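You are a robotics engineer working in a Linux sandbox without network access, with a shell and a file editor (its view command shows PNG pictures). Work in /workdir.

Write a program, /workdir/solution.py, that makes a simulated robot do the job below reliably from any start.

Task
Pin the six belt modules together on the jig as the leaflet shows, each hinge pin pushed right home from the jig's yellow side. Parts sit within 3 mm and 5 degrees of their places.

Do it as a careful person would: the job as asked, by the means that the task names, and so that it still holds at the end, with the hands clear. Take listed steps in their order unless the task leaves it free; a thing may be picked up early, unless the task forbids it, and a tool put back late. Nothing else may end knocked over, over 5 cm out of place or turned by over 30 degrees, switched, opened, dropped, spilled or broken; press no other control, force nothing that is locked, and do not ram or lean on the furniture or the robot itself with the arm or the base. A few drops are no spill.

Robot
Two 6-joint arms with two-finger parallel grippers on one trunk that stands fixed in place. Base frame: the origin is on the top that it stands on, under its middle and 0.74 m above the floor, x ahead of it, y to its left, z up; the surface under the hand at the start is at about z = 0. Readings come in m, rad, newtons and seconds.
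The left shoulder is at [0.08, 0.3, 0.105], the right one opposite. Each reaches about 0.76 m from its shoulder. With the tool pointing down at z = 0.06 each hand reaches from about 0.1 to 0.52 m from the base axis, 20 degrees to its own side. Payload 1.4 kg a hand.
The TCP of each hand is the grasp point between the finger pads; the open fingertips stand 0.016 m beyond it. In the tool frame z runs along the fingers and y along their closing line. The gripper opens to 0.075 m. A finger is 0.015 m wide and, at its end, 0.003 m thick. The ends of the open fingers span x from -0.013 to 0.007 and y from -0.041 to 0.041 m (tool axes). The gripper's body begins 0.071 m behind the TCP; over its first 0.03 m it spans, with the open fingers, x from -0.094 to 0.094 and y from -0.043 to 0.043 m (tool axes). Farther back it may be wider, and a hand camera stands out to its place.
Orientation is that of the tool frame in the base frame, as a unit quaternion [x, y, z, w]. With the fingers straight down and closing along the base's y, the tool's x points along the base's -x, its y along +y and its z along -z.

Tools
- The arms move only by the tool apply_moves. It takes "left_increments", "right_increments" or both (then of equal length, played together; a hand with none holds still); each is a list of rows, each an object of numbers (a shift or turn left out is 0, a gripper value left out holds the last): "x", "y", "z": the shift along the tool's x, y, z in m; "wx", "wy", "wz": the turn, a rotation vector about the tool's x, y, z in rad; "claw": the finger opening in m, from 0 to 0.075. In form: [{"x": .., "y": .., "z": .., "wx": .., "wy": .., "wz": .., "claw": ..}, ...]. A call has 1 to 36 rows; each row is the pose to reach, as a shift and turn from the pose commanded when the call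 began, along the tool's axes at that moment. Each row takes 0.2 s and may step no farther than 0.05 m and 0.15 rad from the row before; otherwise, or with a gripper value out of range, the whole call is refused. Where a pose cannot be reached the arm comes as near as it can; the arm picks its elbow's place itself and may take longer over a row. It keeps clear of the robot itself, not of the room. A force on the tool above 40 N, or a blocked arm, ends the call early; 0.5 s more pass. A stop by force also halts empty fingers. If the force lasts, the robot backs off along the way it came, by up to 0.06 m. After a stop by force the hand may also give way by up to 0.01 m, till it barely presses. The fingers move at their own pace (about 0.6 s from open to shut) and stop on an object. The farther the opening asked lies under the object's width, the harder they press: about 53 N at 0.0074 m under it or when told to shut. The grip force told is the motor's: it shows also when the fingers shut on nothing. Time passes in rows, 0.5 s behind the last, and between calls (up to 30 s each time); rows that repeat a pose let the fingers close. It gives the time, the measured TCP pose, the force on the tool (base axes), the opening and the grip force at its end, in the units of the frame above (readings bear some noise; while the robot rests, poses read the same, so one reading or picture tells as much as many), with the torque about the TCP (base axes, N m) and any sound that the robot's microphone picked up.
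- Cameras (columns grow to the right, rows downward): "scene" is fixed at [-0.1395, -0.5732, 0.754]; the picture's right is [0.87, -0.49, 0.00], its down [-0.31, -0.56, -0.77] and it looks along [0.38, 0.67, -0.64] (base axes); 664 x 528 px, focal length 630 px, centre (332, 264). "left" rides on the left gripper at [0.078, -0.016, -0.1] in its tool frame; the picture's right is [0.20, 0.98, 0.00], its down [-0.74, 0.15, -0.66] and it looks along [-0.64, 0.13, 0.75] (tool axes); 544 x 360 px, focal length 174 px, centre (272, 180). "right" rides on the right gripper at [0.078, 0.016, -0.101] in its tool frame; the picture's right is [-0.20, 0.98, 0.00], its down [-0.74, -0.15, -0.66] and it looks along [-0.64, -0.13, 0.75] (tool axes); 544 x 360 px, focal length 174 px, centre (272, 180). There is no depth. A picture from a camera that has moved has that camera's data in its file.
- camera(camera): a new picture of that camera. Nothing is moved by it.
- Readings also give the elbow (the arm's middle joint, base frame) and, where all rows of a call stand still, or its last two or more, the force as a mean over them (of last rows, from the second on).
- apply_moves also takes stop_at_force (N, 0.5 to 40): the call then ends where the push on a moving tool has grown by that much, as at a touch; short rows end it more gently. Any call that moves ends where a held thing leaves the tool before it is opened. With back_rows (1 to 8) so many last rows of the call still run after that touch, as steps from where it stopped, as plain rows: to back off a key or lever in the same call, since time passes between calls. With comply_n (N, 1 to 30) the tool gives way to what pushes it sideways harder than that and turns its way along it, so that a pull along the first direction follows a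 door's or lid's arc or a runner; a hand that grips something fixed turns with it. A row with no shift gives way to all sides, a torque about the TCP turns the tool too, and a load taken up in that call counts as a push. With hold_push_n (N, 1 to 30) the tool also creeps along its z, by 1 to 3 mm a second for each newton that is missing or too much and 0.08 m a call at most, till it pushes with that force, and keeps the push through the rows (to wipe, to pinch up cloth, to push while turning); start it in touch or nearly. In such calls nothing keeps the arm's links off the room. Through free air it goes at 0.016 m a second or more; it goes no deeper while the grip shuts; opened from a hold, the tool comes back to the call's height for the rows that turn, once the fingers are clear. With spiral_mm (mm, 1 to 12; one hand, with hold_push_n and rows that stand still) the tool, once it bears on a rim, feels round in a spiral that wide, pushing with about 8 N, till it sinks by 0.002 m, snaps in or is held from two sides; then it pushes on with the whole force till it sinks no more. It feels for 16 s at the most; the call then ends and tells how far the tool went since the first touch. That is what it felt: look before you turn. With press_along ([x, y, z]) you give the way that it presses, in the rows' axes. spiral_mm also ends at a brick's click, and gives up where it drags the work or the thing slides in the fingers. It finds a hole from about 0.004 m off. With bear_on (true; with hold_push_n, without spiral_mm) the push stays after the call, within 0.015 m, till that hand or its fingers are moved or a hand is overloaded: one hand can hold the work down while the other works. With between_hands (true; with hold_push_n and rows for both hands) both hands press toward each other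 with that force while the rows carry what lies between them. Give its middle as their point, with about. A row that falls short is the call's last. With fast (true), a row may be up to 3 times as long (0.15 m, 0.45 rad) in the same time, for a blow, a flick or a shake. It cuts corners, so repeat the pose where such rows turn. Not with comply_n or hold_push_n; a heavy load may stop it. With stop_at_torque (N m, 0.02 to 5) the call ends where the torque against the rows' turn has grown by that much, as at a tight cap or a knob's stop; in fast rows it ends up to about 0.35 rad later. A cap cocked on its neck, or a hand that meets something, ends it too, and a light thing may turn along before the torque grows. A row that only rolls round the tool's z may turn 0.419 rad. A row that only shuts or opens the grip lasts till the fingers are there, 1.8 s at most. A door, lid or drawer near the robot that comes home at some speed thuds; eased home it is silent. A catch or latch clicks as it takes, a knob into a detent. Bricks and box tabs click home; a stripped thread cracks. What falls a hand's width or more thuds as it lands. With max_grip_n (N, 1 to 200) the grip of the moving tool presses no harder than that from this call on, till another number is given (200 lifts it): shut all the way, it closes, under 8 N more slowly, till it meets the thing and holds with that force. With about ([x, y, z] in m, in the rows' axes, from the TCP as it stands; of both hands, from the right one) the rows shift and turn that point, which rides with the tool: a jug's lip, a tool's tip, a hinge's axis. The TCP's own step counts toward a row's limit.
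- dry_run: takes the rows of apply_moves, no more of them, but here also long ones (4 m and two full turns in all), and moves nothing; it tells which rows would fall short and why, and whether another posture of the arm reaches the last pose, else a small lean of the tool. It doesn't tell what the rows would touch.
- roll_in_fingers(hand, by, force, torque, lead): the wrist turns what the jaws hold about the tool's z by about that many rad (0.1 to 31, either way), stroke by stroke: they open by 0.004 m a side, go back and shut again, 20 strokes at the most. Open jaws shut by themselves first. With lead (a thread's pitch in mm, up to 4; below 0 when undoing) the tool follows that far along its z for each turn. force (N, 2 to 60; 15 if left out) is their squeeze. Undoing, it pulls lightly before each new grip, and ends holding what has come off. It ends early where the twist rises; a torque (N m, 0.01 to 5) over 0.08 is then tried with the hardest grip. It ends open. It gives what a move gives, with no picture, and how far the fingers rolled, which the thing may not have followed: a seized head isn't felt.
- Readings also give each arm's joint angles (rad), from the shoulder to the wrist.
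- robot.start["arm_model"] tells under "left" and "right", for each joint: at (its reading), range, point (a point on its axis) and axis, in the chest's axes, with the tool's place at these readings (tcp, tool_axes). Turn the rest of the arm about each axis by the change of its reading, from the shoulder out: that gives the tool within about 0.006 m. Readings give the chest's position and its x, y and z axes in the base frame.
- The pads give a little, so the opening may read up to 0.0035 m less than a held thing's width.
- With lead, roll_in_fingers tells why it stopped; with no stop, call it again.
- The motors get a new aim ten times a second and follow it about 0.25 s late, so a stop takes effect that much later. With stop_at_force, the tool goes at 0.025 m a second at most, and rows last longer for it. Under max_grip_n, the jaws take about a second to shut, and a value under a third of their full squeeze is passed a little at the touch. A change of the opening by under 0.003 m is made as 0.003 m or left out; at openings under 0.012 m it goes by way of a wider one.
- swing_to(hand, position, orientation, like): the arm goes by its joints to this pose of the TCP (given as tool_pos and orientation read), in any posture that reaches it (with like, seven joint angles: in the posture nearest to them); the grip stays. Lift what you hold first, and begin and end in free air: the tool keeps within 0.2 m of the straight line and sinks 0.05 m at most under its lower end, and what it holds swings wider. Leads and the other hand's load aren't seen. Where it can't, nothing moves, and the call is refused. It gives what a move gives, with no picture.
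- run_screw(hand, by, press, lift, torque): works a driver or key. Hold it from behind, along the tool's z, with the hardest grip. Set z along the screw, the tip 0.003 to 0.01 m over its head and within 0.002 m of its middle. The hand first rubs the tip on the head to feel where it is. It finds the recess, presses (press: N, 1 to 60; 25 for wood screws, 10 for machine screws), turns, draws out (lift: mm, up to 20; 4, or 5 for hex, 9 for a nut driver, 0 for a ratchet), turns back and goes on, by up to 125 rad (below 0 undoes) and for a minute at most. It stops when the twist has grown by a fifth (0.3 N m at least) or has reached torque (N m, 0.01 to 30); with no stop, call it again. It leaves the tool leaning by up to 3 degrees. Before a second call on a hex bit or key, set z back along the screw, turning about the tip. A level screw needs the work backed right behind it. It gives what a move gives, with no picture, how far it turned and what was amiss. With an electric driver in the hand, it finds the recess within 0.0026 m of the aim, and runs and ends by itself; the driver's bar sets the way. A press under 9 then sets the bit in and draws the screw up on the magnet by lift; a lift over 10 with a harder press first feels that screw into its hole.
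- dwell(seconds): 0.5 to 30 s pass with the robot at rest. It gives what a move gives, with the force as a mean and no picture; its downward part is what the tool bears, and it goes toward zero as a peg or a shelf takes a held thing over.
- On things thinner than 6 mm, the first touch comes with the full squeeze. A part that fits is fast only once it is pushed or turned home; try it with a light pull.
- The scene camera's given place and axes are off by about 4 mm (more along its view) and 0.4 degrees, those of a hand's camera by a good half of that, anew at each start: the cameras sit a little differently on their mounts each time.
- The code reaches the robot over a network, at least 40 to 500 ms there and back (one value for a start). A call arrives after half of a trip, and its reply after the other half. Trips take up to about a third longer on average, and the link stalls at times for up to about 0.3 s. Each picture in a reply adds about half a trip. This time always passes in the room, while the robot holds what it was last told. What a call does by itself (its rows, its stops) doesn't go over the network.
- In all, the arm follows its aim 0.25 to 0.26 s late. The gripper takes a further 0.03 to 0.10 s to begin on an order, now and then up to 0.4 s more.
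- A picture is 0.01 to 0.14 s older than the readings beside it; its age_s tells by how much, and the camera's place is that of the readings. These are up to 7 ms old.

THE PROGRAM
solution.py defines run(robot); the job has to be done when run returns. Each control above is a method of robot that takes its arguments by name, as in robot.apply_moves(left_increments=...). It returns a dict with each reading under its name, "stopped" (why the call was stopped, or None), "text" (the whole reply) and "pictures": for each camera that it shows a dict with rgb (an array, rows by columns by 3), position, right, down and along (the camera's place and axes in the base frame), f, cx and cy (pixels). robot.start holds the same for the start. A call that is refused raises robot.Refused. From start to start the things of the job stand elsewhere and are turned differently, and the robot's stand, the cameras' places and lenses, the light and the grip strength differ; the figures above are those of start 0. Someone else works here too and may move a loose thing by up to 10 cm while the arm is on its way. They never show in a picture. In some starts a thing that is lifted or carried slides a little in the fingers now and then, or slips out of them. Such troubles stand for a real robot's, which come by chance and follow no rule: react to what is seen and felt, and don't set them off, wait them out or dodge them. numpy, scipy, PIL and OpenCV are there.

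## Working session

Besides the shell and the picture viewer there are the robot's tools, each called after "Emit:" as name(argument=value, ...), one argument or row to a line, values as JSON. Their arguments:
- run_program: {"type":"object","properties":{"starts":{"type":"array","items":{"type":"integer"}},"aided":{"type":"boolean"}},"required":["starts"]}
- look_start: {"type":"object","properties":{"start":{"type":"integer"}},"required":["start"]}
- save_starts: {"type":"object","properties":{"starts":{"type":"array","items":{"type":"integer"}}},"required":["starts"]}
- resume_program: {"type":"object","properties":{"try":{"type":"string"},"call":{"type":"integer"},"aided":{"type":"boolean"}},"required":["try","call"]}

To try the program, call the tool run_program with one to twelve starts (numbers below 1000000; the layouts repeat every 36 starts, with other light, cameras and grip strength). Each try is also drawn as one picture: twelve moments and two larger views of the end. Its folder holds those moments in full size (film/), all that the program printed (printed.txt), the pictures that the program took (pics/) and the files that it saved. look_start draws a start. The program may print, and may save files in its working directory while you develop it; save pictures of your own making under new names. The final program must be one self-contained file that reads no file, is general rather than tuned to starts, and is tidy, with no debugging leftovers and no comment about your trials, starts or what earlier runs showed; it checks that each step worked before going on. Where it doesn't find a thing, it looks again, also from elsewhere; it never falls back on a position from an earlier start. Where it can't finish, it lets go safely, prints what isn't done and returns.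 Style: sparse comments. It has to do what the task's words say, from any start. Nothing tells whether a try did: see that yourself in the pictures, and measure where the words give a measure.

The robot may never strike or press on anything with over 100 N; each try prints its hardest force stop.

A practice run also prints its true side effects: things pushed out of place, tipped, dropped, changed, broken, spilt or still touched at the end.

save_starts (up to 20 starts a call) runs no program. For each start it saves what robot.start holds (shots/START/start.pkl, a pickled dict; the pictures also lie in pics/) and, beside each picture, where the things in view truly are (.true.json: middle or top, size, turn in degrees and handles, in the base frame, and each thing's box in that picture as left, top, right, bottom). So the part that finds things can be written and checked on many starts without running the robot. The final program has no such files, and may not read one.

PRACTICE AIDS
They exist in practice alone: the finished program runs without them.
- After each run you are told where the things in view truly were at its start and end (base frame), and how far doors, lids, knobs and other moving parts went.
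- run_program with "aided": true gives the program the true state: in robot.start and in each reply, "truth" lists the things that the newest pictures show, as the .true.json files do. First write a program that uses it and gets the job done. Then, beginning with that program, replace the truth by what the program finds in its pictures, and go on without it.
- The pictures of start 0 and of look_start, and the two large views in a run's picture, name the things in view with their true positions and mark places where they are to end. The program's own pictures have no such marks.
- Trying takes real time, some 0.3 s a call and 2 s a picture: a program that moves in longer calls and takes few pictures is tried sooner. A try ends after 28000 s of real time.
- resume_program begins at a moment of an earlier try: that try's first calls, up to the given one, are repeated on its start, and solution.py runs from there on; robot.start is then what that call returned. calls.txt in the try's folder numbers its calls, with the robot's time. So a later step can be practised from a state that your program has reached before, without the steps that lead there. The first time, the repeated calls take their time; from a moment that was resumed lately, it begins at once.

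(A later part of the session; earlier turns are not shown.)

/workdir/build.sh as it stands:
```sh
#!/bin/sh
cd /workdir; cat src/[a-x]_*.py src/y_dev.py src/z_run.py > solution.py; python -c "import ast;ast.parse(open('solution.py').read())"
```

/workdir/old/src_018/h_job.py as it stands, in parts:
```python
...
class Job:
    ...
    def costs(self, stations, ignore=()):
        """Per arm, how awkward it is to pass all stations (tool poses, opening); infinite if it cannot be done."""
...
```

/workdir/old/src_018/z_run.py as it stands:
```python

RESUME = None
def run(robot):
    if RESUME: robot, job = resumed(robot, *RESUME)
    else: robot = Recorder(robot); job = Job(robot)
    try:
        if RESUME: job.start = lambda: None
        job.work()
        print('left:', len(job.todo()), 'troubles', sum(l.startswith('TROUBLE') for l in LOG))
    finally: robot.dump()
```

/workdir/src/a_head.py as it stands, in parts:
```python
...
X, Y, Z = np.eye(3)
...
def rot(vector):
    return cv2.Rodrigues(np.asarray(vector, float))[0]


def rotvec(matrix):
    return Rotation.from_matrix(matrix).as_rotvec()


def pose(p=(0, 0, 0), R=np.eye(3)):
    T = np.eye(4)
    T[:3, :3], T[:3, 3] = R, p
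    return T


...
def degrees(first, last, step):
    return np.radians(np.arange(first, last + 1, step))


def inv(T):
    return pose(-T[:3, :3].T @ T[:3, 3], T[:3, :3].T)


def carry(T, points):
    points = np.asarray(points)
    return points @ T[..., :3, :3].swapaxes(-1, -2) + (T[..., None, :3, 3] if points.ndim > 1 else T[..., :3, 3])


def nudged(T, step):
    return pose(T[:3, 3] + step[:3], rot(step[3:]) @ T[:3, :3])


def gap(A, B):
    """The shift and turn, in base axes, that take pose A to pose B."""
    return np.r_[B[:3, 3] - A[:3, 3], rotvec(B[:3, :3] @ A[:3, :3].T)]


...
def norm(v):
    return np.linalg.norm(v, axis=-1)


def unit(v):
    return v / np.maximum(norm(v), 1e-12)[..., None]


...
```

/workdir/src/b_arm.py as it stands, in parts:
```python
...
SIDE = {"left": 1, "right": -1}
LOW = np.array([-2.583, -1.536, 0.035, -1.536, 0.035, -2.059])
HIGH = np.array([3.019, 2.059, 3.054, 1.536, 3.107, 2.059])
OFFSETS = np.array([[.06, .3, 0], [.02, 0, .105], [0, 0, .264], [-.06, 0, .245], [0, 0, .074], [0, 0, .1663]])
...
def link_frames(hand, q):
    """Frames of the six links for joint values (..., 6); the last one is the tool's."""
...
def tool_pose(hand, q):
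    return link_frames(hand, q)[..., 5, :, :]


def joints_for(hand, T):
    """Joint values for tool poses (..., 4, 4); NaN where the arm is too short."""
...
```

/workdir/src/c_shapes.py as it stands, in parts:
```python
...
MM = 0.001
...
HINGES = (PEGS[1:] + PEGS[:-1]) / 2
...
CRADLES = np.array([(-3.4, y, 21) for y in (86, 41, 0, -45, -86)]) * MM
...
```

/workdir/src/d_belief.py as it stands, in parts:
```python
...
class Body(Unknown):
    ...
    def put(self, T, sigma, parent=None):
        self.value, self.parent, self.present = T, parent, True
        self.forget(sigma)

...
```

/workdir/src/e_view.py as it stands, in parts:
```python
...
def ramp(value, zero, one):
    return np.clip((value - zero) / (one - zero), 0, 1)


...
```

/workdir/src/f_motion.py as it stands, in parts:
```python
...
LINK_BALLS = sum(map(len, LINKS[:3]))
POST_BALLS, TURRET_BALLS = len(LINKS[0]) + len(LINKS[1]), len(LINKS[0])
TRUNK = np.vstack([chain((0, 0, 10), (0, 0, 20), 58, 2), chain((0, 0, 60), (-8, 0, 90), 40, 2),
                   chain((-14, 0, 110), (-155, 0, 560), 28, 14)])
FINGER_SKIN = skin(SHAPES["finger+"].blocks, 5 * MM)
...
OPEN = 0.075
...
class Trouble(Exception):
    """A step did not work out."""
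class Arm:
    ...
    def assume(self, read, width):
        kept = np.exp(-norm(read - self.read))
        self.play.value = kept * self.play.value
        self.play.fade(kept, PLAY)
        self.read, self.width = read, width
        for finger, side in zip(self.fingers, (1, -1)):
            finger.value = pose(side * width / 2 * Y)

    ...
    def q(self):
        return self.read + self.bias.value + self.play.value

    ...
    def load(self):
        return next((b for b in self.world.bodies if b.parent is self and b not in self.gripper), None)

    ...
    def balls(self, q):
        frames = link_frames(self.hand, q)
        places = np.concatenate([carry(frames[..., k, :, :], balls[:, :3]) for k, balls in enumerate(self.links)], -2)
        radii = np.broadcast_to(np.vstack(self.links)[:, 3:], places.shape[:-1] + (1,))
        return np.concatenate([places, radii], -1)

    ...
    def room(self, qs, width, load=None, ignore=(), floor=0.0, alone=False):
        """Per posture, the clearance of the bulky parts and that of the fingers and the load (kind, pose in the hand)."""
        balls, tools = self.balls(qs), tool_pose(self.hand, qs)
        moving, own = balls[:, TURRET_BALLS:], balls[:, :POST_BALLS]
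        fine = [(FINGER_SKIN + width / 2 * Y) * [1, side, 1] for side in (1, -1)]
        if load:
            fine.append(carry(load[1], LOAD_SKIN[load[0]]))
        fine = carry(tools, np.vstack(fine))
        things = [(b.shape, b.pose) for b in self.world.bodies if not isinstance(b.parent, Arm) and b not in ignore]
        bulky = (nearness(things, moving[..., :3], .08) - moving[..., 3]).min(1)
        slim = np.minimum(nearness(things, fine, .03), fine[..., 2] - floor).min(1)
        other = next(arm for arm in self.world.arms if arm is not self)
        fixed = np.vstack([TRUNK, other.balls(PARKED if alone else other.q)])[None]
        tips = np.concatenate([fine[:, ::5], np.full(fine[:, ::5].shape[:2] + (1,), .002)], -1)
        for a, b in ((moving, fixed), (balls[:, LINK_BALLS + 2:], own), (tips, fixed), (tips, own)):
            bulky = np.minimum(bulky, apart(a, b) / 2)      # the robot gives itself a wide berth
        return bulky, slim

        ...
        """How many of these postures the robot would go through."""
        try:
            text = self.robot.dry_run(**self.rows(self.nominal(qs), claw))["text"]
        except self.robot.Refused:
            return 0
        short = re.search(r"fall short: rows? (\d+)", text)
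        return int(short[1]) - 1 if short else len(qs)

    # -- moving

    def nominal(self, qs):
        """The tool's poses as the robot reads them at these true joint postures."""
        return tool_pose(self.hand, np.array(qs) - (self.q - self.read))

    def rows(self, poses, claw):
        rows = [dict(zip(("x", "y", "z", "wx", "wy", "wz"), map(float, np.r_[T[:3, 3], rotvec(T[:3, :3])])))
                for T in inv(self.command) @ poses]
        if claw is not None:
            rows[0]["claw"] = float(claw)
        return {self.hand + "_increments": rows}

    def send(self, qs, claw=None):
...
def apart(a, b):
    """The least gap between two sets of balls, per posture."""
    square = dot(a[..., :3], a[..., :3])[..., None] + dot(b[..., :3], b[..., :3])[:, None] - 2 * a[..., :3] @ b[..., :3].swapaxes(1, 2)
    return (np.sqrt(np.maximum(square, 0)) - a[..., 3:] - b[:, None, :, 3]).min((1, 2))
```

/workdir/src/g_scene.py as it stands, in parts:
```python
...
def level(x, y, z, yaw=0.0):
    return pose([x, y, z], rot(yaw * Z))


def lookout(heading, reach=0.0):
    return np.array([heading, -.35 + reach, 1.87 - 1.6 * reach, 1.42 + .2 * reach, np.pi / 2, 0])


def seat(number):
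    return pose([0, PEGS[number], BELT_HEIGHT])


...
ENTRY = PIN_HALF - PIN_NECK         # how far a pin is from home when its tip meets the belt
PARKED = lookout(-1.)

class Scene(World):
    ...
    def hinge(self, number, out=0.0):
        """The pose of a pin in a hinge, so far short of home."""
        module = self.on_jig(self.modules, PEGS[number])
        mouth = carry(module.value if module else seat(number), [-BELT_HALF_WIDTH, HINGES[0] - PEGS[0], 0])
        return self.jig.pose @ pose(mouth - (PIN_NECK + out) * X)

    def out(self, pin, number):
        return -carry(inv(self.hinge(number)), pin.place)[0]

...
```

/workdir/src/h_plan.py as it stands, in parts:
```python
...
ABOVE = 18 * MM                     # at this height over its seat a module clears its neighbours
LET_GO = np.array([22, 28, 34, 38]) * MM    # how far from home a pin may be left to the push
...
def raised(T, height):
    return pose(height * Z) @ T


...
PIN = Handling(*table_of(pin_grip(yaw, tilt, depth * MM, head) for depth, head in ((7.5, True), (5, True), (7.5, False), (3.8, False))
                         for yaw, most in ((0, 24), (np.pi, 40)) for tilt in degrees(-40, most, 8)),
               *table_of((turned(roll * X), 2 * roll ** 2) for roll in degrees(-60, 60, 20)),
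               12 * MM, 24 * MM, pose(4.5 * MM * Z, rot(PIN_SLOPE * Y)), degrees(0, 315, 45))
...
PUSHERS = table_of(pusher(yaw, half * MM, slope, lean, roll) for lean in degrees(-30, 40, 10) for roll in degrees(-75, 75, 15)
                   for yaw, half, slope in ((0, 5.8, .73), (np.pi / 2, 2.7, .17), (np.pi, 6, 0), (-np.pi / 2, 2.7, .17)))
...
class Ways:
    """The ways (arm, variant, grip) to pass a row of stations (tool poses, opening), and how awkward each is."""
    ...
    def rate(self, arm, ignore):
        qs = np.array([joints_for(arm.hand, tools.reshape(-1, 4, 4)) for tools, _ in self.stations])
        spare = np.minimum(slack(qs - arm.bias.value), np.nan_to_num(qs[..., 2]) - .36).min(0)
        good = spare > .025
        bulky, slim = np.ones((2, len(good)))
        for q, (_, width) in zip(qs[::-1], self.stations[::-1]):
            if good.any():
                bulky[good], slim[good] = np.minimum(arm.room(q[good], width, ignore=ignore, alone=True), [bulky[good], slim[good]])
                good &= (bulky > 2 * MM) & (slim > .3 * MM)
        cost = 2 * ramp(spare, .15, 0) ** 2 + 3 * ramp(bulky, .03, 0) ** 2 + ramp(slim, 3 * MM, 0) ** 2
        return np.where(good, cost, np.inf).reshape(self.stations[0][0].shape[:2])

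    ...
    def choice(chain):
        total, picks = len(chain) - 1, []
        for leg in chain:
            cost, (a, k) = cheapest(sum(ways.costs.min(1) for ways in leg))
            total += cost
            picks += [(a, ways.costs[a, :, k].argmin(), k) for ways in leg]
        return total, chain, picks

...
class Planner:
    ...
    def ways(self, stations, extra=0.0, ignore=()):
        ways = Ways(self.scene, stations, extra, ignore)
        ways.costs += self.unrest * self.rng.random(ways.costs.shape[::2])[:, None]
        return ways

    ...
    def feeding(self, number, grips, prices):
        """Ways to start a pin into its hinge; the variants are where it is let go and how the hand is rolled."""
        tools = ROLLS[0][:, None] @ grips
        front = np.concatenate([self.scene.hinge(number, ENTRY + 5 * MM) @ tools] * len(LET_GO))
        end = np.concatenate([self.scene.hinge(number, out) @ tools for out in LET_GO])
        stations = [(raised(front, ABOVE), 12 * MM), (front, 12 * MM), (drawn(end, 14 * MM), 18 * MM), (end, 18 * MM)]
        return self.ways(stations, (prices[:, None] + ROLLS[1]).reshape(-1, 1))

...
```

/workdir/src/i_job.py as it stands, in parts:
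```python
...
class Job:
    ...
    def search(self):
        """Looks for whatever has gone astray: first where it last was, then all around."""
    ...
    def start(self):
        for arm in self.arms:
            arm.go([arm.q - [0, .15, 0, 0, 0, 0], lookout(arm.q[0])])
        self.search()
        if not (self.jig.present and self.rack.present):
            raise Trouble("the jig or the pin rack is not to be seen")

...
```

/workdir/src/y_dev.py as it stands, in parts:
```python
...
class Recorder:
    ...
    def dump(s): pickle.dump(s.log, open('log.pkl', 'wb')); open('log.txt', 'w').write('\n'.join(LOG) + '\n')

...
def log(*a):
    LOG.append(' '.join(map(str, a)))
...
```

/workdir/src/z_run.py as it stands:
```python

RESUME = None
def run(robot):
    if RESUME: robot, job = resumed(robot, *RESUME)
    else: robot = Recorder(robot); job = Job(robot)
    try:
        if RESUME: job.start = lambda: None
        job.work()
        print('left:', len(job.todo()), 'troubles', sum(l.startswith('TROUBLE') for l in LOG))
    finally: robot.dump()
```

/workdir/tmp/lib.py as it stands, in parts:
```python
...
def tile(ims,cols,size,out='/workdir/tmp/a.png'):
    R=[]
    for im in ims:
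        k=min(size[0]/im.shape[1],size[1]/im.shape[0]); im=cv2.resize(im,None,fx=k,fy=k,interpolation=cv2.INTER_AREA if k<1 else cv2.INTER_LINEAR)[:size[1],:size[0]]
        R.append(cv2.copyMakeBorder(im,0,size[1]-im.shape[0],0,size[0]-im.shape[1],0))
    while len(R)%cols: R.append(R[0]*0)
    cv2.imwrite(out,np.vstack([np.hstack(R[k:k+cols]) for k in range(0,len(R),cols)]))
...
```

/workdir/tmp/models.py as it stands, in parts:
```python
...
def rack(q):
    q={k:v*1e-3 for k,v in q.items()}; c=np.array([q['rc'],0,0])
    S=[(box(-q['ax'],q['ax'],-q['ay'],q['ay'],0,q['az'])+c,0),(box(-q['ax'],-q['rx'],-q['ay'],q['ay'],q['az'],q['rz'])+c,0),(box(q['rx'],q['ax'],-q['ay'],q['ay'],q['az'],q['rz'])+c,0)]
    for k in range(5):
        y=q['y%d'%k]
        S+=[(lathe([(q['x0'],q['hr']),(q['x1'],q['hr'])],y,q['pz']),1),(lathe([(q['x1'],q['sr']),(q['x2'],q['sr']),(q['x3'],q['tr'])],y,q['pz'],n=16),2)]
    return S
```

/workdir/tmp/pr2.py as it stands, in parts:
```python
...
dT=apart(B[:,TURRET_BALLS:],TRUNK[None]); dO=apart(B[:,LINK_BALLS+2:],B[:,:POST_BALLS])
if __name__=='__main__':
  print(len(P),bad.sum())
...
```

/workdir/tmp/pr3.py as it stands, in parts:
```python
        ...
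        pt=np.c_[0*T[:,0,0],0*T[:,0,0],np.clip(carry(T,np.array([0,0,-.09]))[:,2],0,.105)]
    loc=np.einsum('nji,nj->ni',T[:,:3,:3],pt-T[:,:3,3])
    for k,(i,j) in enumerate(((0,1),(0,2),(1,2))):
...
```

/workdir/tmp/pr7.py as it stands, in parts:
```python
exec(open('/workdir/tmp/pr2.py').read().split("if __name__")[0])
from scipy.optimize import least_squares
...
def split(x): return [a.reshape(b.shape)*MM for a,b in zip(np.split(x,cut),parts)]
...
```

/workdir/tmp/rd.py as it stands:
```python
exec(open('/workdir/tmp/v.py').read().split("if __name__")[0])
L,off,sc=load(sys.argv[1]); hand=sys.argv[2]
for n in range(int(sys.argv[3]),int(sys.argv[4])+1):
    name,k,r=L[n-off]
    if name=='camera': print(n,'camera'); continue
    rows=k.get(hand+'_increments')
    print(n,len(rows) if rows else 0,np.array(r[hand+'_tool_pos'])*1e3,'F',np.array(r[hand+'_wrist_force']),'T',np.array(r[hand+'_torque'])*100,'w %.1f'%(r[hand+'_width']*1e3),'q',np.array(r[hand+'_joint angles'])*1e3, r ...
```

```bash
cd /workdir && cat > tmp/pq.py <<'E'
exec(open('/workdir/tmp/lib.py').read())
L=pickle.load(open('/workdir/runs/020_start13/log.pkl','rb'))
last=[r for n,k,r in L if n=='apply_moves'][-1]
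CMD={}
for h in SIDE:
    T=pose(L[0][2][h+'_tool_pos'],Rotation.from_quat(L[0][2][h+'_orientation']).as_matrix())
    for n,k,r in L:
        if n=='apply_moves' and h+'_increments' in k:
            w=k[h+'_increments'][-1]; T=T@pose([w['x'],w['y'],w['z']],rot([w['wx'],w['wy'],w['wz']]))
    CMD[h]=T
D=[]
for n,k,r in L:
    if n!='dry_run': continue
    h=list(k)[0].split('_')[0]; rows=k[h+'_increments']
    Ts=np.array([CMD[h]]+[CMD[h]@pose([w['x'],w['y'],w['z']],rot([w['wx'],w['wy'],w['wz']])) for w in rows])
    m=re.search(r'\(row (\d+): ([^;]*); short by ([\d.]+) m and ([\d.]+) rad',r['text'])
    D.append((h,Ts,rows[0].get('claw'),m and (int(m[1]),m[2],float(m[3]),float(m[4])),r['text'],np.array([[w['wx'],w['wy'],w['wz']] for w in rows])))
pickle.dump(D,open('/workdir/tmp/dry.pkl','wb'))
rng=np.random.default_rng(0)
J=[d for d in D if d[3] and 'joint' in d[3][1]]
print(len(J),len(D))
for i in rng.choice(len(J),14):
    h,Ts,c,(r,why,s,a),txt,W=J[i]; q=np.degrees(joints_for(h,Ts[r-1:r+1]))
    print(h,r,len(Ts)-1,why[:12],s,a,q[0].round(),q[1].round(),'rv',norm(W[max(r-2,0)]).round(1),norm(W[r-1]).round(1),norm(W[r-1]-W[r-2]).round(1))
E
python tmp/pq.py
```

```text
5031 8850
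right 9 30 joint 6 at i 0.006 2.862 [ 57. -32. 130.  72.  85. -63.] [ 60. -31. 131.  73.  84. -65.] rv 3.1 3.1 6.2
left 6 23 joint 4 at i 0.122 4.102 [ 54.   0.  96.  47.  91. -64.] [ 76.   4.  94.  40.  91. -77.] rv 3.0 2.7 5.7
left 9 20 joint 4 at i 0.036 4.206 [ 61.   8. 106.  21. 100. -63.] [ 67.  11. 105.  19. 101. -66.] rv 3.0 3.1 6.1
right 12 27 joint 6 at i 0.017 2.566 [ 35.   2. 101.  74.  84. -80.] [ 41.   3. 101.  73.  84. -85.] rv 3.0 3.1 6.1
right 9 20 joint 6 at i 0.012 2.409 [ 32. -23. 128.  58.  84. -84.] [ 37. -23. 129.  56.  84. -89.] rv 3.0 3.1 6.1
left 6 20 joint 4 at i 0.116 3.787 [ 49.  10. 103.  31.  97. -64.] [ 70.  17. 102.  21.  98. -77.] rv 2.9 2.9 5.7
left 11 30 joint 4 at i 0.048 4.084 [ 41.   6.  98.  38.  83. -71.] [ 49.   8.  97.  34.  83. -76.] rv 2.9 3.1 6.1
right 12 27 joint 4 at i 0.046 4.241 [ 49.  12.  90.  43.  88. -75.] [ 56.  14.  88.  40.  88. -81.] rv 3.1 2.9 6.1
left 11 30 joint 4 at i 0.047 4.154 [ 47.  11.  95.  35.  84. -65.] [ 54.  13.  94.  31.  83. -70.] rv 2.9 3.1 6.1
right 7 30 joint 4 at i 0.028 3.665 [ 46. -37. 119.  82.  80. -62.] [ 63. -40. 121.  82.  79. -72.] rv 2.9 2.9 5.8
right 7 23 joint 6 at i 0.033 2.985 [ 84. -31. 130.  68.  96. -33.] [108. -33. 134.  66.  97. -39.] rv 3.0 2.8 5.8
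right 6 23 joint 4 at i 0.028 2.688 [ 43. -31. 125.  81.  73. -75.] [ 63. -33. 128.  81.  70. -90.] rv 3.1 2.6 5.7
left 6 20 joint 4 at i 0.122 3.875 [ 53.  11. 102.  32.  99. -61.] [ 75.  17. 101.  23. 101. -73.] rv 2.9 2.9 5.7
right 12 30 joint 4, 6 a 0.01 2.845 [ 49. -19. 126.  82.  78. -66.] [ 56. -19. 127.  82.  78. -70.] rv 3.0 3.1 6.1
```

```bash
cd /workdir && cat > tmp/pq2.py <<'E'
exec(open('/workdir/tmp/lib.py').read())
D=pickle.load(open('/workdir/tmp/dry.pkl','rb'))
C=[];Fr=[]
for h,Ts,c,f,txt,W in D:
    flip=np.flatnonzero(norm(np.diff(W,axis=0))>2.5); n=min(f[0]-1 if f else len(W),flip[0]+1 if len(flip) else 99)
    for T in Ts[1:n+1]: Fr.append(np.r_[joints_for(h,T),c])
    if f and 'meet' in f[1] and f[0]-1==n and not(len(flip) and flip[0]+1==n):
        g=gap(Ts[n+1],Ts[n]); Lp,La=norm(g[:3]),norm(g[3:])
        s=(f[2]*Lp/1e-6+f[3]*La/1e-4)/(Lp**2/1e-6+La**2/1e-4+1e-9)
        C.append(np.r_[joints_for(h,nudged(Ts[n+1],min(s,1)*g)),c,'other' in f[1],s,Lp,n])
def uniq(A,res):
    A=np.array(A); A=A[np.isfinite(A).all(1)]; return A[np.unique((A[:,:6]/res).round(),axis=0,return_index=True)[1]]
C,Fr=uniq(C,.03),uniq(Fr,.05)
print(C.shape,Fr.shape,np.percentile(C[:,8],[5,25,50,75,95])*100)
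class R: start=pickle.load(open('/workdir/shots/13/start.pkl','rb'))
sc=Scene(R); A=sc.arms[1]; O=sc.arms[0].balls(PARKED)
def clear(X):
    B=A.balls(X[:,:6]); T=tool_pose('right',X[:,:6]); out=[]
    tips=np.stack([carry(t,np.vstack([(FINGER_SKIN[::3]+w/2*Y)*[1,s,1] for s in (1,-1)])) for t,w in zip(T,X[:,6])]); tips=np.concatenate([tips,0*tips[...,:1]],-1)
    for a,b in ((B[:,TURRET_BALLS:],TRUNK[None]),(B[:,LINK_BALLS+2:],B[:,:POST_BALLS]),(B[:,TURRET_BALLS:],O[None])):
        out.append(np.minimum(apart(a,b),apart(tips,b)))
    return np.array(out).T
dC=clear(C); dF=np.vstack([clear(x) for x in np.array_split(Fr,30)])
pickle.dump((C,Fr[dF.min(1)<.06]),open('/workdir/tmp/cf.pkl','wb'))
for k,name in enumerate(('trunk','own','other')):
    m=(dC.argmin(1)==k)&(C[:,8]<.97); mf=dF.argmin(1)==k
    print(name,'contacts',np.histogram(dC[m,k]*1e3,np.arange(-5,70,5))[0],'said other',C[m,7].mean().round(2),'\n      free    ',np.histogram(dF[mf,k]*1e3,np.arange(-5,70,5))[0])
E
OMP_NUM_THREADS=1 timeout 550 python tmp/pq2.py
```

```text
(1680, 11) (40656, 7) [ 16.4  41.   69.9  98.8 138. ]
trunk contacts [ 0  0  0  2  7 13 21  8  8  6  3  1  2  1] said other 0.0 
      free     [ 0  1  3 16 19 24 40 50 45 46 57 55 71 65]
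own contacts [  0   0   3  14  28  68 130 182 156  60   5   3   1   0] said other 0.0 
      free     [   3    0   12   77  191  326  582 1014 1616 1869 1926 1859 1710 1517]
other contacts [  0   0   4  43 116  91  91  72  34  33  20   7   0   0] said other 0.7 
      free     [  0   3  24  73 116 207 277 335 315 288 257 212 208 173]
```

```bash
cd /workdir && cat > tmp/pq3.py <<'E'
exec(open('/workdir/tmp/pr2.py').read().split("if __name__")[0])
p=T[:,:3,3]; v=unit((p-np.where(p[:,1:2]<-.15,[.06,-.3,0],0))*[1,1,0]+[.05,0,0]); v=unit(.1*v+.03*X)
def at(s):
    Tc=T.copy(); Tc[:,:3,3]+=v*s[:,None]; return np.c_[joints_for('right',Tc),np.full(len(s),.075)]
C,Fr=pickle.load(open('/workdir/tmp/cf.pkl','rb')); rng=np.random.default_rng(0)
C=C[(C[:,8]<.95)&(C[:,9]<.09)]
Q=[at(short)[bad&(short<.09)],C[:,:7]]; Fq=[at(short+.004)[~bad],Fr[rng.permutation(len(Fr))[:5000]]]
Q,Fq=[a[np.isfinite(a).all(1)] for a in (np.vstack(Q),np.vstack(Fq))]; nc=len(Q); Q=np.vstack([Q,Fq]); n=len(Q)
LF=link_frames('left',Q[:,:6]); I=np.tile(pose(),(n,1,1)); OF=link_frames('right',PARKED); al=float(sys.argv[1]); M=float(sys.argv[2])*MM
sh=lambda s:np.array([pose(s*(.0375+al*(w-.075)/2)*Y) for w in Q[:,6]])
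Mi=np.diag([1,-1,1,1.])
boxes={'finger':[-62,8,0,27,-70,16],'palm':[-94,12,-45,45,-92,-57],'motor':[-80,-10,-35,35,-160,-90],'cam':[65,108,-38,6,-132,-90],'stalk':[-10,65,-25,10,-130,-105],
 'w4':[-35,35,-35,35,-35,80],'w3':[-85,36,-45,45,-36,105],'fore':[-95,-25,-35,35,20,240],
 'base':[-39,39,-39,39,0,60],'l1':[-38,58,-50,50,60,143],'up':[-35,35,-35,35,-35,280],'foot':[-55,55,-55,55,0,60],'neck':[-45,35,-38,38,60,120],'post':[-28,28,-28,28,0,480]}
names=list(boxes); x0=np.array(list(boxes.values()),float)*MM
mov=[('finger',LF[:,5]@sh(1)),('finger',LF[:,5]@sh(-1)@Mi)]+[(k,LF[:,5]) for k in('palm','motor','cam','stalk')]+[('w4',LF[:,4]),('w3',LF[:,3]),('fore',LF[:,2])]
obs=[('base',I@pose(OFFSETS[0])),('l1',LF[:,0]),('up',LF[:,1]),('foot',I),('neck',I),('post',I@pose([-.014,0,.11],rot(-.304*Y))),('base',I@Mi@pose(OFFSETS[0])),('l1',I@OF[0]@Mi),('up',I@OF[1]@Mi)]
def dist(a,b,R,t,its=25):
    q=np.tile((b[0::2]+b[1::2])/2,(len(R),1))
    for _ in range(its):
        u=np.einsum('nij,nj->ni',R,q)+t; pp=np.clip(u,a[0::2],a[1::2]); w=np.einsum('nji,nj->ni',R,pp-t); q=np.clip(w,b[0::2],b[1::2])
    return u-pp,w-q
pairs=[]
for i,(ka,A_) in enumerate(mov):
    Ai=np.linalg.inv(A_)
    for j,(kb,B_) in enumerate(obs):
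        if ka=='fore' and j<3: continue
        G=Ai@B_; e,_=dist(x0[names.index(ka)],x0[names.index(kb)],G[:,:3,:3],G[:,:3,3],8); m=np.flatnonzero(norm(e)<.06)
        if len(m): pairs.append((names.index(ka),names.index(kb),m,G[m,:3,:3].copy(),G[m,:3,3].copy(),j))
def ev(x):
    d=np.full(n,.08); J=np.zeros((n,)+x.shape); who=np.zeros((n,2),int)
    for a,b,m,R,t,j in pairs:
        e,f=dist(x[a],x[b],R,t); dd=norm(f); k=dd<d[m]; i=m[k]; d[i]=dd[k]; J[i]=0; who[i]=a,j
        for box_,g in ((a,unit(e[k])),(b,unit(f[k]))): J[i,box_,0::2]=np.maximum(-g,0); J[i,box_,1::2]=-np.maximum(g,0)
    return d-M,J.reshape(n,-1),who
x=x0.copy()
for it in range(22):
    d,J,who=ev(x); r=d.copy(); r[nc:]=np.minimum(d[nc:],0); w=(r!=0)/(1+abs(r)/.0015)/.002**2
    A_=J.T*w@J+np.eye(x.size)/.015**2; step=np.linalg.solve(A_+np.eye(x.size)/.001**2*3,-J.T@(w*r)-(x-x0).ravel()/.015**2); x=x+np.clip(step,-.004,.004).reshape(x.shape)
d*=1e3; print('alpha',al,'margin',M,'nc',nc,'abs pct',np.percentile(abs(d[:nc]),[50,80,95]),'free viol',(d[nc:]<-3).sum(),'of',n-nc)
for k,nm in enumerate(names): print(nm,(x[k]*1e3).round(),(abs(J[:nc]).reshape(nc,-1,6)[:,k]>.2).sum(0))
E
(OMP_NUM_THREADS=1 timeout 500 python tmp/pq3.py 1 12 > tmp/o1 &  OMP_NUM_THREADS=1 timeout 500 python tmp/pq3.py 0 12 > tmp/o2; wait); cat tmp/o1 tmp/o2
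```

```text
alpha 1.0 margin 0.012 nc 1441 abs pct [ 4.   8.8 12.8] free viol 213 of 6075
finger [-30.   3.   5.  23. -69.  20.] [ 87 696   3 741   2 365]
palm [-84.   2. -47.  65. -93. -41.] [ 27 177  60 191   8 215]
motor [ -79.  -10.  -30.   35. -160.  -90.] [1 1 2 0 0 0]
cam [  64.   88.  -28.   -2. -130. -101.] [ 0 59 27 21  1 42]
stalk [ -10.   65.  -21.    4. -130. -107.] [0 0 0 1 0 1]
w4 [-35.  33. -34.  35. -35.  80.] [0 2 2 0 2 0]
w3 [-81.  41. -41.  45. -32. 101.] [67  1 41  1  0 40]
fore [-95. -25. -35.  35.  20. 240.] [0 2 2 0 0 0]
base [-39.  38. -54.  38.   1.  62.] [  0  86 145   2   1  95]
l1 [ -5.  34. -53.  41.  57. 134.] [ 78  41 272   7   1  42]
up [-29.  34. -19.  12. -36. 280.] [ 49 784 183 118 385   0]
foot [-55.  41. -52.  66.   0.  51.] [ 0 17  3 12  0 14]
neck [-45.  17. -39.  30.  60. 107.] [ 0 13  6  2  0  5]
post [-28.   8. -27.  23.   0. 480.] [ 0 28  6 10  0  0]
alpha 0.0 margin 0.012 nc 1441 abs pct [ 3.5  7.5 12.7] free viol 158 of 6075
finger [-40.  11.   6.  20. -68.  -2.] [ 69 884  47 924   5 692]
palm [-90.  19. -47.  45. -89. -52.] [43 23 32  2  2 52]
motor [ -80.  -11.  -34.   33. -160.  -90.] [0 0 0 0 0 0]
cam [  64.  104.  -28.    1. -128.  -95.] [ 0 70 38 24  7 64]
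stalk [ -10.   66.  -28.    9. -129. -106.] [0 1 5 2 0 0]
w4 [-35.  35. -37.  35. -35.  80.] [0 4 4 0 4 0]
w3 [-78.  39. -36.  45. -33. 102.] [38  0 26  0  0 23]
fore [-95. -25. -34.  35.  20. 240.] [0 0 0 0 0 0]
base [-37.  43. -65.  48.  -0.  62.] [  0  49 145  13   0 146]
l1 [-16.  42. -33.  17.  60. 125.] [ 60 507 323 118   0  78]
up [-25.  15. -23.  25. -54. 280.] [ 54 260 125  79  55   0]
foot [-55.  45. -51.  76.   0.  56.] [ 0 27  9 19  0 33]
neck [-44.  14. -29.  30.  60. 105.] [ 0 10  0  4  0  6]
post [-28.  10. -23.  16.   0. 480.] [ 0 21  5 10  0  0]
```

```bash
cd /workdir && cat > tmp/ed.py <<'E'
def sub(f,a,b,n=1):
    f='/workdir/src/'+f if '/' not in f else f
    s=open(f).read(); assert s.count(a)>=1,(f,a); open(f,'w').write(s.replace(a,b) if n==0 else s.replace(a,b,n))
def span(f,a,b,new):
    f='/workdir/src/'+f
    s=open(f).read(); i=s.index(a); j=s.index(b,i+1) if b else len(s); open(f,'w').write(s[:i]+new+s[j:])
E
python - <<'E'
exec(open('/workdir/tmp/ed.py').read())
f='f_motion.py'
sub(f,'"""Per posture, the clearance of the bulky parts and that of the fingers and the load (kind, pose in the hand)."""','"""Per posture, three clearances: of the bulky parts, of the fingers and the load (kind, pose), and from the robot."""')
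span(f,'        for a, b in ((moving, fixed)','    # -- moving','''        berth = [apart(a, b) for a, b in ((moving, fixed), (balls[:, LINK_BALLS + 2:], own), (tips, fixed), (tips, own))]
        return np.array([bulky, slim, np.min(berth, 0)])

    def route(self, goal, width, beyond=()):
        """Joint waypoints to the goal that keep clear of everything known; the robot has to accept the postures beyond, too."""
        start, load = self.q, self.load and (self.load.kind, self.load.value)
        wanted = np.minimum([.012, .018, .035], self.room(np.array([start, goal]), width, load, floor=.03).min(1) - MM)

        def clear(a, b):
            qs = np.linspace(a, b, int(abs(b - a).max() / .035) + 2)
            return all((self.room(part, width, load, floor=.03).T >= wanted).all() for part in (qs[::5], qs))

        rng, refusals = np.random.default_rng(0), 0
        for size in np.r_[0, np.linspace(.05, 1, 300)]:
            vias = [start + (goal - start) * share + size * np.array([.5, .6, .5, .4, .2, .6]) * rng.normal(size=6) - [0, .6 * size, 0, 0, 0, 0]
                    for share in np.sort(rng.random(rng.integers(1, 3) * (size > 0)))]
            path = [start, *(np.clip(via, LOW + [.1, .1, .45, .1, .3, .1], HIGH - .1) for via in vias), goal]
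            if all(map(clear, path, path[1:])):
                rows = [q for a, b in zip(path, path[1:]) for q in np.linspace(a, b, 9)[1:]]
                accepted = self.accepted(np.array(rows + list(beyond)), width)
                if accepted == len(rows) + len(beyond):
                    return path[1:]
                refusals += 1 + 2 * (accepted == len(rows) - 1)
                if accepted >= len(rows) or refusals > 5:
                    break
        raise Trouble(f"the {self.hand} arm finds no free way")

    def accepted(self, qs, claw):
        """How many of these postures the robot would go through; it keeps further from itself than it has to."""
        if self.room(qs, claw)[2].min() > .06:
            return len(qs)
        try:
            text = self.robot.dry_run(**self.rows(self.nominal(qs), claw))["text"]
        except self.robot.Refused:
            return 0
        short = re.search(r"fall short: rows? (\\d+)", text)
        return int(short[1]) - 1 if short else len(qs)

''')
span(f,'    def rows(self, poses','        if claw is not None','''    def rows(self, poses, claw):
        rows, last = [], np.zeros(3)
        for T in inv(self.command) @ poses:
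            turn = rotvec(T[:3, :3])
            last = min(turn, turn - 2 * np.pi * unit(turn), key=lambda vector: norm(vector - last))
            rows.append(dict(zip(("x", "y", "z", "wx", "wy", "wz"), map(float, np.r_[T[:3, 3], last]))))
''')
f='h_plan.py'
span(f,'        bulky, slim = np.ones','        return np.where(good','''        room = np.ones((3, len(good)))
        for q, (_, width) in zip(qs[::-1], self.stations[::-1]):
            if good.any():
                room[:, good] = np.minimum(arm.room(q[good], width, ignore=ignore, alone=True), room[:, good])
                good &= (room.T > [2 * MM, .3 * MM, 12 * MM]).all(1)
        cost = 2 * ramp(spare, .15, 0) ** 2 + ramp(room.T, np.array([.025, .003, .06]), 0) ** 2 @ [3, 1, 4]
''')
sub('g_scene.py','PARKED = lookout(-1.)','PARKED = lookout(-1.5, .35)')
E
cat > tmp/fp.py <<'E'
"""offline pin planning with a fake oracle: fp.py berth_mm jx jy hinges..."""
exec(open('/workdir/tmp/lib.py').read())
def log(*a):
    if 'refused' not in a[0]: print('   ',*a)
class R: start=pickle.load(open('/workdir/shots/13/start.pkl','rb'))
def ideal(jx,jy):
    job=Job(R); sc=job.scene
    sc.jig.put(level(jx,jy,0),np.zeros(6)); sc.rack.put(level(jx+.0154,jy-.289,0),np.zeros(6))
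    for p,c in zip(sc.pins,CRADLES): p.put(pose(c),np.zeros(6),sc.rack)
    for k,m in enumerate(sc.modules): m.put(seat(k),np.zeros(6),sc.jig)
    for a in sc.arms: a.assume(PARKED,OPEN)
    return job,sc
Ways.works=lambda s,w:np.isfinite(s.costs[w])
def desc(k):
    g=PIN.grips[k]; return f"{'B' if g[0,0]>0 else 'A'}{-np.degrees(np.arcsin(g[0,2]))*(1 if g[0,0]<0 else -1):.0f}{'head' if k<40 else 'shaft'}"
if __name__=='__main__':
  for jx,jy,hs in eval(sys.argv[1]):
    job,sc=ideal(jx,jy); P=job.planner
    for n in hs:
        print('JIG',jx,jy,'hinge',n,'y %.3f'%(jy+HINGES[n]))
        for out in LET_GO[[0,2,3]]:
            home,behind=(sc.hinge(n,d)@PUSHERS[0] for d in (0,out+5*MM)); W=P.ways([(t[None],0) for t in (raised(behind,ABOVE),behind,home)],PUSHERS[1]); s=''
            for a,arm in enumerate(sc.arms):
                ks=np.flatnonzero(np.isfinite(W.costs[a,0]))
                if len(ks):
                    b=arm.room(joints_for(arm.hand,behind[ks]),0,alone=True)[2]; k=ks[b.argmax()]
                    s+=f" {arm.hand} n={len(ks)} best berth {b.max()*1e3:.0f} lean {k//44*10-30} roll {k//4%11*15-75} yaw {k%4*90} cost {W.costs[a,0,k]:.1f};"
            print('  push from',out,s)
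        W=P.feeding(n,PIN.grips,np.zeros(4))
        for a,arm in enumerate(sc.arms):
            for lo,hi in ((0,40),(40,80)):
                v,k=np.nonzero(np.isfinite(W.costs[a,:,lo:hi])); k=k+lo
                if len(k):
                    b=arm.room(joints_for(arm.hand,W.stations[1][0][v,k]),.012,alone=True)[2]; o=np.argsort(-b+v*1e-9)[:40]; seen=[]
                    for i in o:
                        if (k[i],v[i]%15) not in [x[:2] for x in seen] and len(seen)<3: seen.append((k[i],v[i]%15,f"{desc(k[i])} roll {v[i]%15*10-70} to {LET_GO[v[i]//15]*1e3:.0f} berth {b[i]*1e3:.0f} c{W.costs[a,v[i],k[i]]:.1f}"))
                    print('  feed',arm.hand,len(k),' | '.join(x[2] for x in seen))
E
time OMP_NUM_THREADS=1 python tmp/fp.py "[(.205,-.2,[3,4]),(.205,-.25,[2,3,4]),(.255,-.2,[4])]"
```

```text
JIG 0.205 -0.2 hinge 3 y -0.238
  push from 0.022  left n=33 best berth 53 lean 10 roll -60 yaw 270 cost 2.6; right n=13 best berth 38 lean -20 roll -30 yaw 0 cost 9.1;
  push from 0.034  left n=30 best berth 44 lean 0 roll -60 yaw 270 cost 2.6; right n=9 best berth 30 lean -20 roll -30 yaw 0 cost 9.6;
  push from 0.038  left n=30 best berth 41 lean 0 roll -60 yaw 270 cost 2.7; right n=8 best berth 28 lean -20 roll -30 yaw 0 cost 9.8;
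  feed left 348 B0head roll -50 to 22 berth 30 c3.0 | A-32head roll -50 to 22 berth 30 c3.9 | B-16head roll -40 to 28 berth 30 c3.5
  feed left 123 B-24shaft roll -30 to 34 berth 49 c2.1 | B-24shaft roll -30 to 38 berth 48 c2.2 | B-32shaft roll -30 to 38 berth 48 c2.4
  feed right 15 A16head roll -30 to 28 berth 18 c5.1 | A8head roll -30 to 22 berth 18 c5.3 | A-0head roll -30 to 22 berth 16 c4.5
  feed right 15 A-8shaft roll -30 to 34 berth 27 c3.4 | A-0shaft roll -20 to 38 berth 26 c2.1 | A-8shaft roll -30 to 38 berth 26 c3.7
JIG 0.205 -0.2 hinge 4 y -0.276
  push from 0.022  left n=8 best berth 33 lean 0 roll -60 yaw 270 cost 2.9; right n=1 best berth 17 lean -20 roll -15 yaw 90 cost 4.5;
  push from 0.034  left n=6 best berth 23 lean 0 roll -60 yaw 270 cost 3.6;
  push from 0.038  left n=3 best berth 20 lean 0 roll -60 yaw 270 cost 3.9;
  feed left 35 B-32shaft roll -40 to 38 berth 29 c3.2 | B-32shaft roll -30 to 38 berth 28 c2.3 | A-16shaft roll -40 to 38 berth 27 c2.2
JIG 0.205 -0.25 hinge 2 y -0.250
  push from 0.022  left n=26 best berth 45 lean 10 roll -60 yaw 270 cost 2.7; right n=7 best berth 30 lean -30 roll 0 yaw 90 cost 5.6;
  push from 0.034  left n=25 best berth 36 lean 10 roll -60 yaw 270 cost 3.1; right n=2 best berth 21 lean -30 roll 0 yaw 90 cost 6.4;
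  push from 0.038  left n=22 best berth 33 lean 10 roll -60 yaw 270 cost 3.3; right n=2 best berth 18 lean -30 roll 0 yaw 90 cost 6.8;
  feed left 239 B-8head roll -60 to 22 berth 22 c3.9 | B-16head roll -50 to 22 berth 22 c4.5 | B-8head roll -50 to 22 berth 22 c2.9
  feed left 102 B-8shaft roll -50 to 38 berth 40 c2.9 | A-8shaft roll -30 to 34 berth 40 c2.2 | A-0shaft roll -20 to 38 berth 39 c1.9
  feed right 6 A-0shaft roll -20 to 38 berth 19 c3.3 | A-8shaft roll -30 to 34 berth 18 c3.8 | A-8shaft roll -30 to 38 berth 18 c4.4
JIG 0.205 -0.25 hinge 3 y -0.288
  push from 0.022  left n=5 best berth 24 lean 0 roll -60 yaw 270 cost 3.8; right n=1 best berth 16 lean -30 roll 0 yaw 90 cost 6.8;
  push from 0.034  left n=2 best berth 16 lean 0 roll -60 yaw 270 cost 4.5;
  push from 0.038  left n=1 best berth 14 lean 0 roll -60 yaw 270 cost 4.8;
  feed left 7 B-32shaft roll -30 to 38 berth 20 c4.0 | A-8shaft roll -30 to 34 berth 17 c4.3 | A-8shaft roll -30 to 38 berth 16 c4.7
JIG 0.205 -0.25 hinge 4 y -0.326
  push from 0.022  right n=7 best berth 26 lean -10 roll 45 yaw 270 cost 5.1;
  push from 0.034 
  push from 0.038 
JIG 0.255 -0.2 hinge 4 y -0.276
  push from 0.022  left n=15 best berth 65 lean -20 roll -45 yaw 180 cost 2.3; right n=25 best berth 59 lean -30 roll 0 yaw 270 cost 3.7;
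  push from 0.034  left n=12 best berth 59 lean -20 roll -45 yaw 180 cost 2.4; right n=18 best berth 48 lean -30 roll 0 yaw 270 cost 3.9;
  push from 0.038  left n=12 best berth 55 lean -20 roll -45 yaw 180 cost 2.4; right n=18 best berth 44 lean -30 roll 0 yaw 270 cost 4.1;
  feed left 188 B-32head roll -40 to 22 berth 51 c3.2 | A-8head roll -50 to 22 berth 50 c3.0 | B-24head roll -50 to 34 berth 50 c3.0
  feed left 43 B-24shaft roll -30 to 38 berth 56 c0.3 | B-24shaft roll -30 to 38 berth 54 c1.1 | B-16shaft roll -40 to 34 berth 53 c1.1
  feed right 51 A8head roll -40 to 28 berth 35 c4.0 | A8head roll -40 to 34 berth 32 c4.1 | A8head roll -30 to 28 berth 32 c2.0
real	0m19.411s
user	0m17.358s
sys	0m1.726s
```

```bash
cd /workdir && ./build.sh && python -m pyflakes solution.py 2>&1 | head
```

```text
python3.13: No module named pyflakes
```

Emit:
run_program(
  starts=[145,150],
  aided=true,
)

```text
start 145: the program crashed; ended at 527 s after 313 calls; force stops 0; side effects: none; picture: runs/021_start145/film.png
truly, at the start (base frame, m): belt module middle [0.116, 0.112, 0.008], turned -112.0 degrees; flight module middle [0.525, 0.203, 0.022], turned 113.0 degrees; belt module middle [0.419, 0.126, 0.008], turned -92.0 degrees; belt module middle [0.319, 0.247, 0.008], turned -65.0 degrees; flight module middle [0.232, 0.43, 0.022], turned -1.0 degrees; belt module middle [0.359, 0.425, 0.008], turned -37.0 degrees; hinge pin middle [0.267, -0.253, 0.021], turned -90.0 degrees; hinge pin middle [0.267, -0.298, 0.021], turned -90.0 degrees; hinge pin middle [0.267, -0.339, 0.021], turned -90.0 degrees; hinge pin middle [0.267, -0.384, 0.021], turned -90.0 degrees; hinge pin middle [0.267, -0.425, 0.021], turned -90.0 degrees; leaflet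 middle [0.512, -0.169, 0.133], turned -75.0 degrees
truly, at the end (base frame, m): belt module middle [0.255, -0.145, 0.044], turned -91.0 degrees; flight module middle [0.255, -0.107, 0.058], turned 90.0 degrees; belt module middle [0.255, -0.069, 0.044], turned -89.0 degrees; belt module middle [0.254, -0.031, 0.047], turned -89.0 degrees; flight module middle [0.255, 0.007, 0.058], turned -91.0 degrees; belt module middle [0.255, 0.045, 0.044], turned -90.0 degrees; hinge pin middle [0.25, -0.126, 0.044], turned -90.0 degrees; hinge pin middle [0.267, -0.298, 0.021], turned -90.0 degrees; hinge pin middle [0.267, -0.339, 0.021], turned -90.0 degrees; hinge pin middle [0.21, -0.05, 0.037], turned -87.0 degrees; hinge pin middle [0.249, -0.088, 0.044], turned -89.0 degrees; leaflet middle [0.512, -0.169, 0.133], turned -75.0 degrees
Traceback (most recent call last):
  File "solution.py", line 1808, in work
    step(number, failures[name])
    ~~~~^^^^^^^^^^^^^^^^^^^^^^^^
  File "solution.py", line 1652, in pin_hinge
    self.push_pin(pin, number, failures)
    ~~~~~~~~~~~~~^^^^^^^^^^^^^^^^^^^^^^^
  File "solution.py", line 1719, in push_pin
    self.check_pin(self.look(arm, self.jig), pin, number)
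    ~~~~~~~~~~~~~~^^^^^^^^^^^^^^^^^^^^^^^^^^^^^^^^^^^^^^^
  File "solution.py", line 1694, in check_pin
    raise Trouble("a pin is not in its hinge")
<run_path>.Trouble: a pin is not in its hinge

During handling of the above exception, another exception occurred:

Traceback (most recent call last):
  File "solution.py", line 1896, in run
    job.work()
    ~~~~~~~~^^
  File "solution.py", line 1819, in work
    self.recover()
    ~~~~~~~~~~~~^^
  File "solution.py", line 1765, in recover
    self.search()
    ~~~~~~~~~~~^^
  File "solution.py", line 1779, in search
    self.examine(part.place * [1, 1, .3])
    ~~~~~~~~~~~~^^^^^^^^^^^^^^^^^^^^^^^^^
  File "solution.py", line 1771, in examine
    self.scene.survey(views)
    ~~~~~~~~~~~~~~~~~^^^^^^^
  File "solution.py", line 1203, in survey
    find(part, views)
    ~~~~^^^^^^^^^^^^^
  File "solution.py", line 1161, in find_pin
    guesses = guesses[:norm(head_of(guesses[0][1]) - head) < 7 * MM]
              ~~~~~~~^^^^^^^^^^^^^^^^^^^^^^^^^^^^^^^^^^^^^^^^^^^^^^^
TypeError: slice indices must be integers or None or have an __index__ method

start 150: the program crashed; ended at 25 s after 20 calls; force stops 0; side effects: none; picture: runs/021_start150/film.png
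truly, at the start (base frame, m): belt module middle [0.227, 0.017, 0.008], turned 54.0 degrees; flight module middle [0.331, 0.104, 0.022], turned 158.0 degrees; belt module middle [0.379, -0.014, 0.008], turned -84.0 degrees; belt module middle [0.12, 0.142, 0.008], turned -174.0 degrees; flight module middle [0.33, 0.248, 0.022], turned 170.0 degrees; belt module middle [0.471, 0.193, 0.008], turned -107.0 degrees; hinge pin middle [0.267, -0.403, 0.021], turned -90.0 degrees; hinge pin middle [0.267, -0.448, 0.021], turned -90.0 degrees; hinge pin middle [0.267, -0.489, 0.021], turned -90.0 degrees; hinge pin middle [0.267, -0.534, 0.021], turned -90.0 degrees; hinge pin middle [0.267, -0.575, 0.021], turned -90.0 degrees; leaflet middle [0.495, -0.312, 0.133], turned -91.0 degrees
truly, at the end (base frame, m): belt module middle [0.227, 0.017, 0.008], turned 54.0 degrees; flight module middle [0.331, 0.104, 0.022], turned 158.0 degrees; belt module middle [0.379, -0.014, 0.008], turned -84.0 degrees; belt module middle [0.12, 0.142, 0.008], turned -174.0 degrees; flight module middle [0.33, 0.248, 0.022], turned 170.0 degrees; belt module middle [0.471, 0.193, 0.008], turned -107.0 degrees; hinge pin middle [0.267, -0.403, 0.021], turned -90.0 degrees; hinge pin middle [0.267, -0.448, 0.021], turned -90.0 degrees; hinge pin middle [0.267, -0.489, 0.021], turned -90.0 degrees; hinge pin middle [0.267, -0.534, 0.021], turned -90.0 degrees; hinge pin middle [0.267, -0.575, 0.021], turned -90.0 degrees; leaflet middle [0.495, -0.312, 0.133], turned -91.0 degrees
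Traceback (most recent call last):
  File "solution.py", line 1896, in run
    job.work()
    ~~~~~~~~^^
  File "solution.py", line 1798, in work
    self.start()
    ~~~~~~~~~~^^
  File "solution.py", line 1793, in start
    self.search()
    ~~~~~~~~~~~^^
  File "solution.py", line 1782, in search
    views = scene.look_around(headings, reach)
  File "solution.py", line 1215, in look_around
    arm.go(arm.route(PARKED, OPEN), .25)
    ~~~~~~^^^^^^^^^^^^^^^^^^^^^^^^^^^^^^
  File "solution.py", line 867, in go
    self.send(rows, claw)
    ~~~~~~~~~^^^^^^^^^^^^
  File "solution.py", line 845, in send
    raise Trouble(f"the {self.hand} arm was stopped: {reply['stopped'] or 'out of reach'}")
<run_path>.Trouble: the left arm was stopped: stopped in row 6 (left hand): the arm was blocked (forearm on something outside); the commanded pose is now the measured one
```

```bash
cd /workdir; cat runs/021_start150/log.txt | tail -5; ls runs/021_start150/film runs/021_start150/pics | head -40; python tmp/rd.py 021_start150 left 14 20; grep -v "^      \[.* ok\|miss\|load True 0\|fed [0-9]\|seat " runs/021_start145/log.txt | cut -c1-170 | tail -75
```

```text
   !! 20 apply_moves stopped in row 6 (left hand): the arm was blocked (forearm on something outside); the commanded pose is now the measured one {'stops so far': 1, 'stopped in row 6 (left hand)': 'the arm was blocked (forearm on something outside); the commanded pose is now the measured one', 'the left forearm leant on something, up to 18 N': ''}
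runs/021_start150/film:
00_0s.png
01_0s.png
02_7s.png
03_7s.png
04_13s.png
05_13s.png
06_20s.png
07_20s.png
08_25s.png
09_25s.png
10_25s.png
11_25s.png

runs/021_start150/pics:
000_left.json
000_left.png
000_right.json
000_right.png
000_scene.json
000_scene.png
011_left.json
011_left.png
014_left.json
014_left.png
018_left.json
018_left.png
021_left.json
021_left.png
14 12 [230.  344.1 181. ] F [-0.8 -1.1 -1.7] T [3. 5. 5.] w 74.9 q [-250. -354.    0. 1873. 1419. 1576.    5.] 
15 camera
CHECKPOINT module 1 is not on the jig 35
PLAN 1 [348.3 430.7   8. ] left 0.0 turn 0 grip 59 variant 0 rest None []
   at part [ 0.5 -0.4  1.5 -0.6 -5.7 -0.3]
   width 0.0539
   seated True [  0.    0.3   1.  -15.5   1.6   4.6]
CHECKPOINT module 2 is not on the jig 54
PLAN 2 [224.5 437.8   8. ] left 0.0 turn 0 grip 59 variant 0 rest None []
   at part [-0.1 -0.   0.2  1.   1.3 -0.1]
   width 0.0541
   seated True [  0.   -1.   -1.  -13.3  11.9 -10.9]
CHECKPOINT module 3 is not on the jig 73
PLAN 1 [316.  253.4   8. ] left 0.02 turn 0 grip 58 variant 0 rest None []
   at part [-0.4 -0.6  0.1 -2.1  2.4 -1.2]
   width 0.0539
   seated True [ -0.3   0.2   1.  -21.7   7.4   1.7]
CHECKPOINT module 4 is not on the jig 90
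PLAN 1 [419.4 114.4   8. ] left 0.45 turn 0 grip 55 variant 0 rest None []
   at part [-0.8  0.3 -1.5  3.5  3.  -1.1]
   width 0.0539
   seated True [  0.1  -0.2   0.7 -12.3  11.5 -10. ]
CHECKPOINT module 5 is not on the jig 113
PLAN 2 [524.3 194.5   8. ] left 0.09 turn 0 grip 57 variant 0 rest None []
   at part [-0.7  0.7  0.   1.3 -1.1  1.9]
   width 0.0541
   seated True [ 0.4 -1.  -1.7  9.1 -2.5 24.9]
CHECKPOINT module 6 is not on the jig 136
PLAN 1 [113.2 102.    8. ] left 1.45 turn 0 grip 56 variant 0 rest None []
   at part [-0.1 -0.7  0.7  2.5  0.5  0.4]
   width 0.0539
   seated True [ -0.4   0.1   0.6 -13.5  -4.    5.8]
CHECKPOINT pin 5 is not home 165
PLAN 4 [ 269.2 -251.1   21.1] left 0.67 turn 2 grip 13 variant 7 rest None []
   at part [-0.5  0.9 -2.6  1.3  8.6  0.5]
   width 0.0103
   fed to 22.3326385350138
   pin out 23.64883471962431 0.8820291 [ 0.  -0.   0.   0.  -0.3  1.9]
PUSH 4 left 0.02 lean 0 roll 0 yaw 180
   pushed [-0.1  0.2 -0.9  1.4  2.  -3.7]
   pin out -0.686430330675114 0.96493775 [ 0.  -0.3 -0.   0.  -0.2  8.5]
CHECKPOINT pin 4 is not home 213
PLAN 4 [ 270.5 -423.7   20.9] right 0.8 turn 3 grip 4 variant 9 rest None []
   at part [ 0.7 -0.3 -0.1 -2.7 -1.2  2.8]
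   width 0.0106
   fed to 23.229477752858855
   pin out 24.06642440247575 0.9757859 [-0.   0.2 -0.   0.  -0.6 -1.8]
PUSH 3 right 0.12 lean 10 roll 0 yaw 90
   pushed [  3.2  -0.4   0.3  -1.  -12.5  -3.3]
   pin out -0.10354183206448542 0.9880352 [ 0.  -0.2 -0.1  0.  -0.8  6.1]
CHECKPOINT pin 3 is not home 263
PLAN 4 [ 272.  -381.6   21. ] right 0.77 turn 3 grip 45 variant 52 rest None []
   at part [-0.  -0.6  0.1 -4.5 -2.2 -0. ]
   width 0.0046
   fed to 38.57770298613386
   pin out 41.516198898469106 0.71506524 [ -0.    0.2  -0.    0.   -0.7 -11.4]
PUSH 2 right 0.11 lean 10 roll 0 yaw 90
   pushed [-0.1 -0.4  0.2 -0.3 -3.  -1.9]
      [308] 4 FAIL e0.32 c0.07 n59 
   pin out 0.9678995521585632 0.0 [-0.   0.1  0.  -0.   0.  -1.4]
TROUBLE pin 3 is not home a pin is not in its hingeTraceback (most recent call last):
  File "/workdir/tmp/rd.py", line 7, in <module>
    print(n,len(rows) if rows else 0,np.array(r[hand+'_tool_pos'])*1e3,'F',np.array(r[hand+'_wrist_force']),'T',np.array(r[hand+'_torque'])*100,'w %.1f'%(r[hand+'_width']*1e3),'q',np.array(r[hand+'_joint angles'])*1e3, r['stopped'] or '')
                                              ~^^^^^^^^^^^^^^^^^^
KeyError: 'left_tool_pos'
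```

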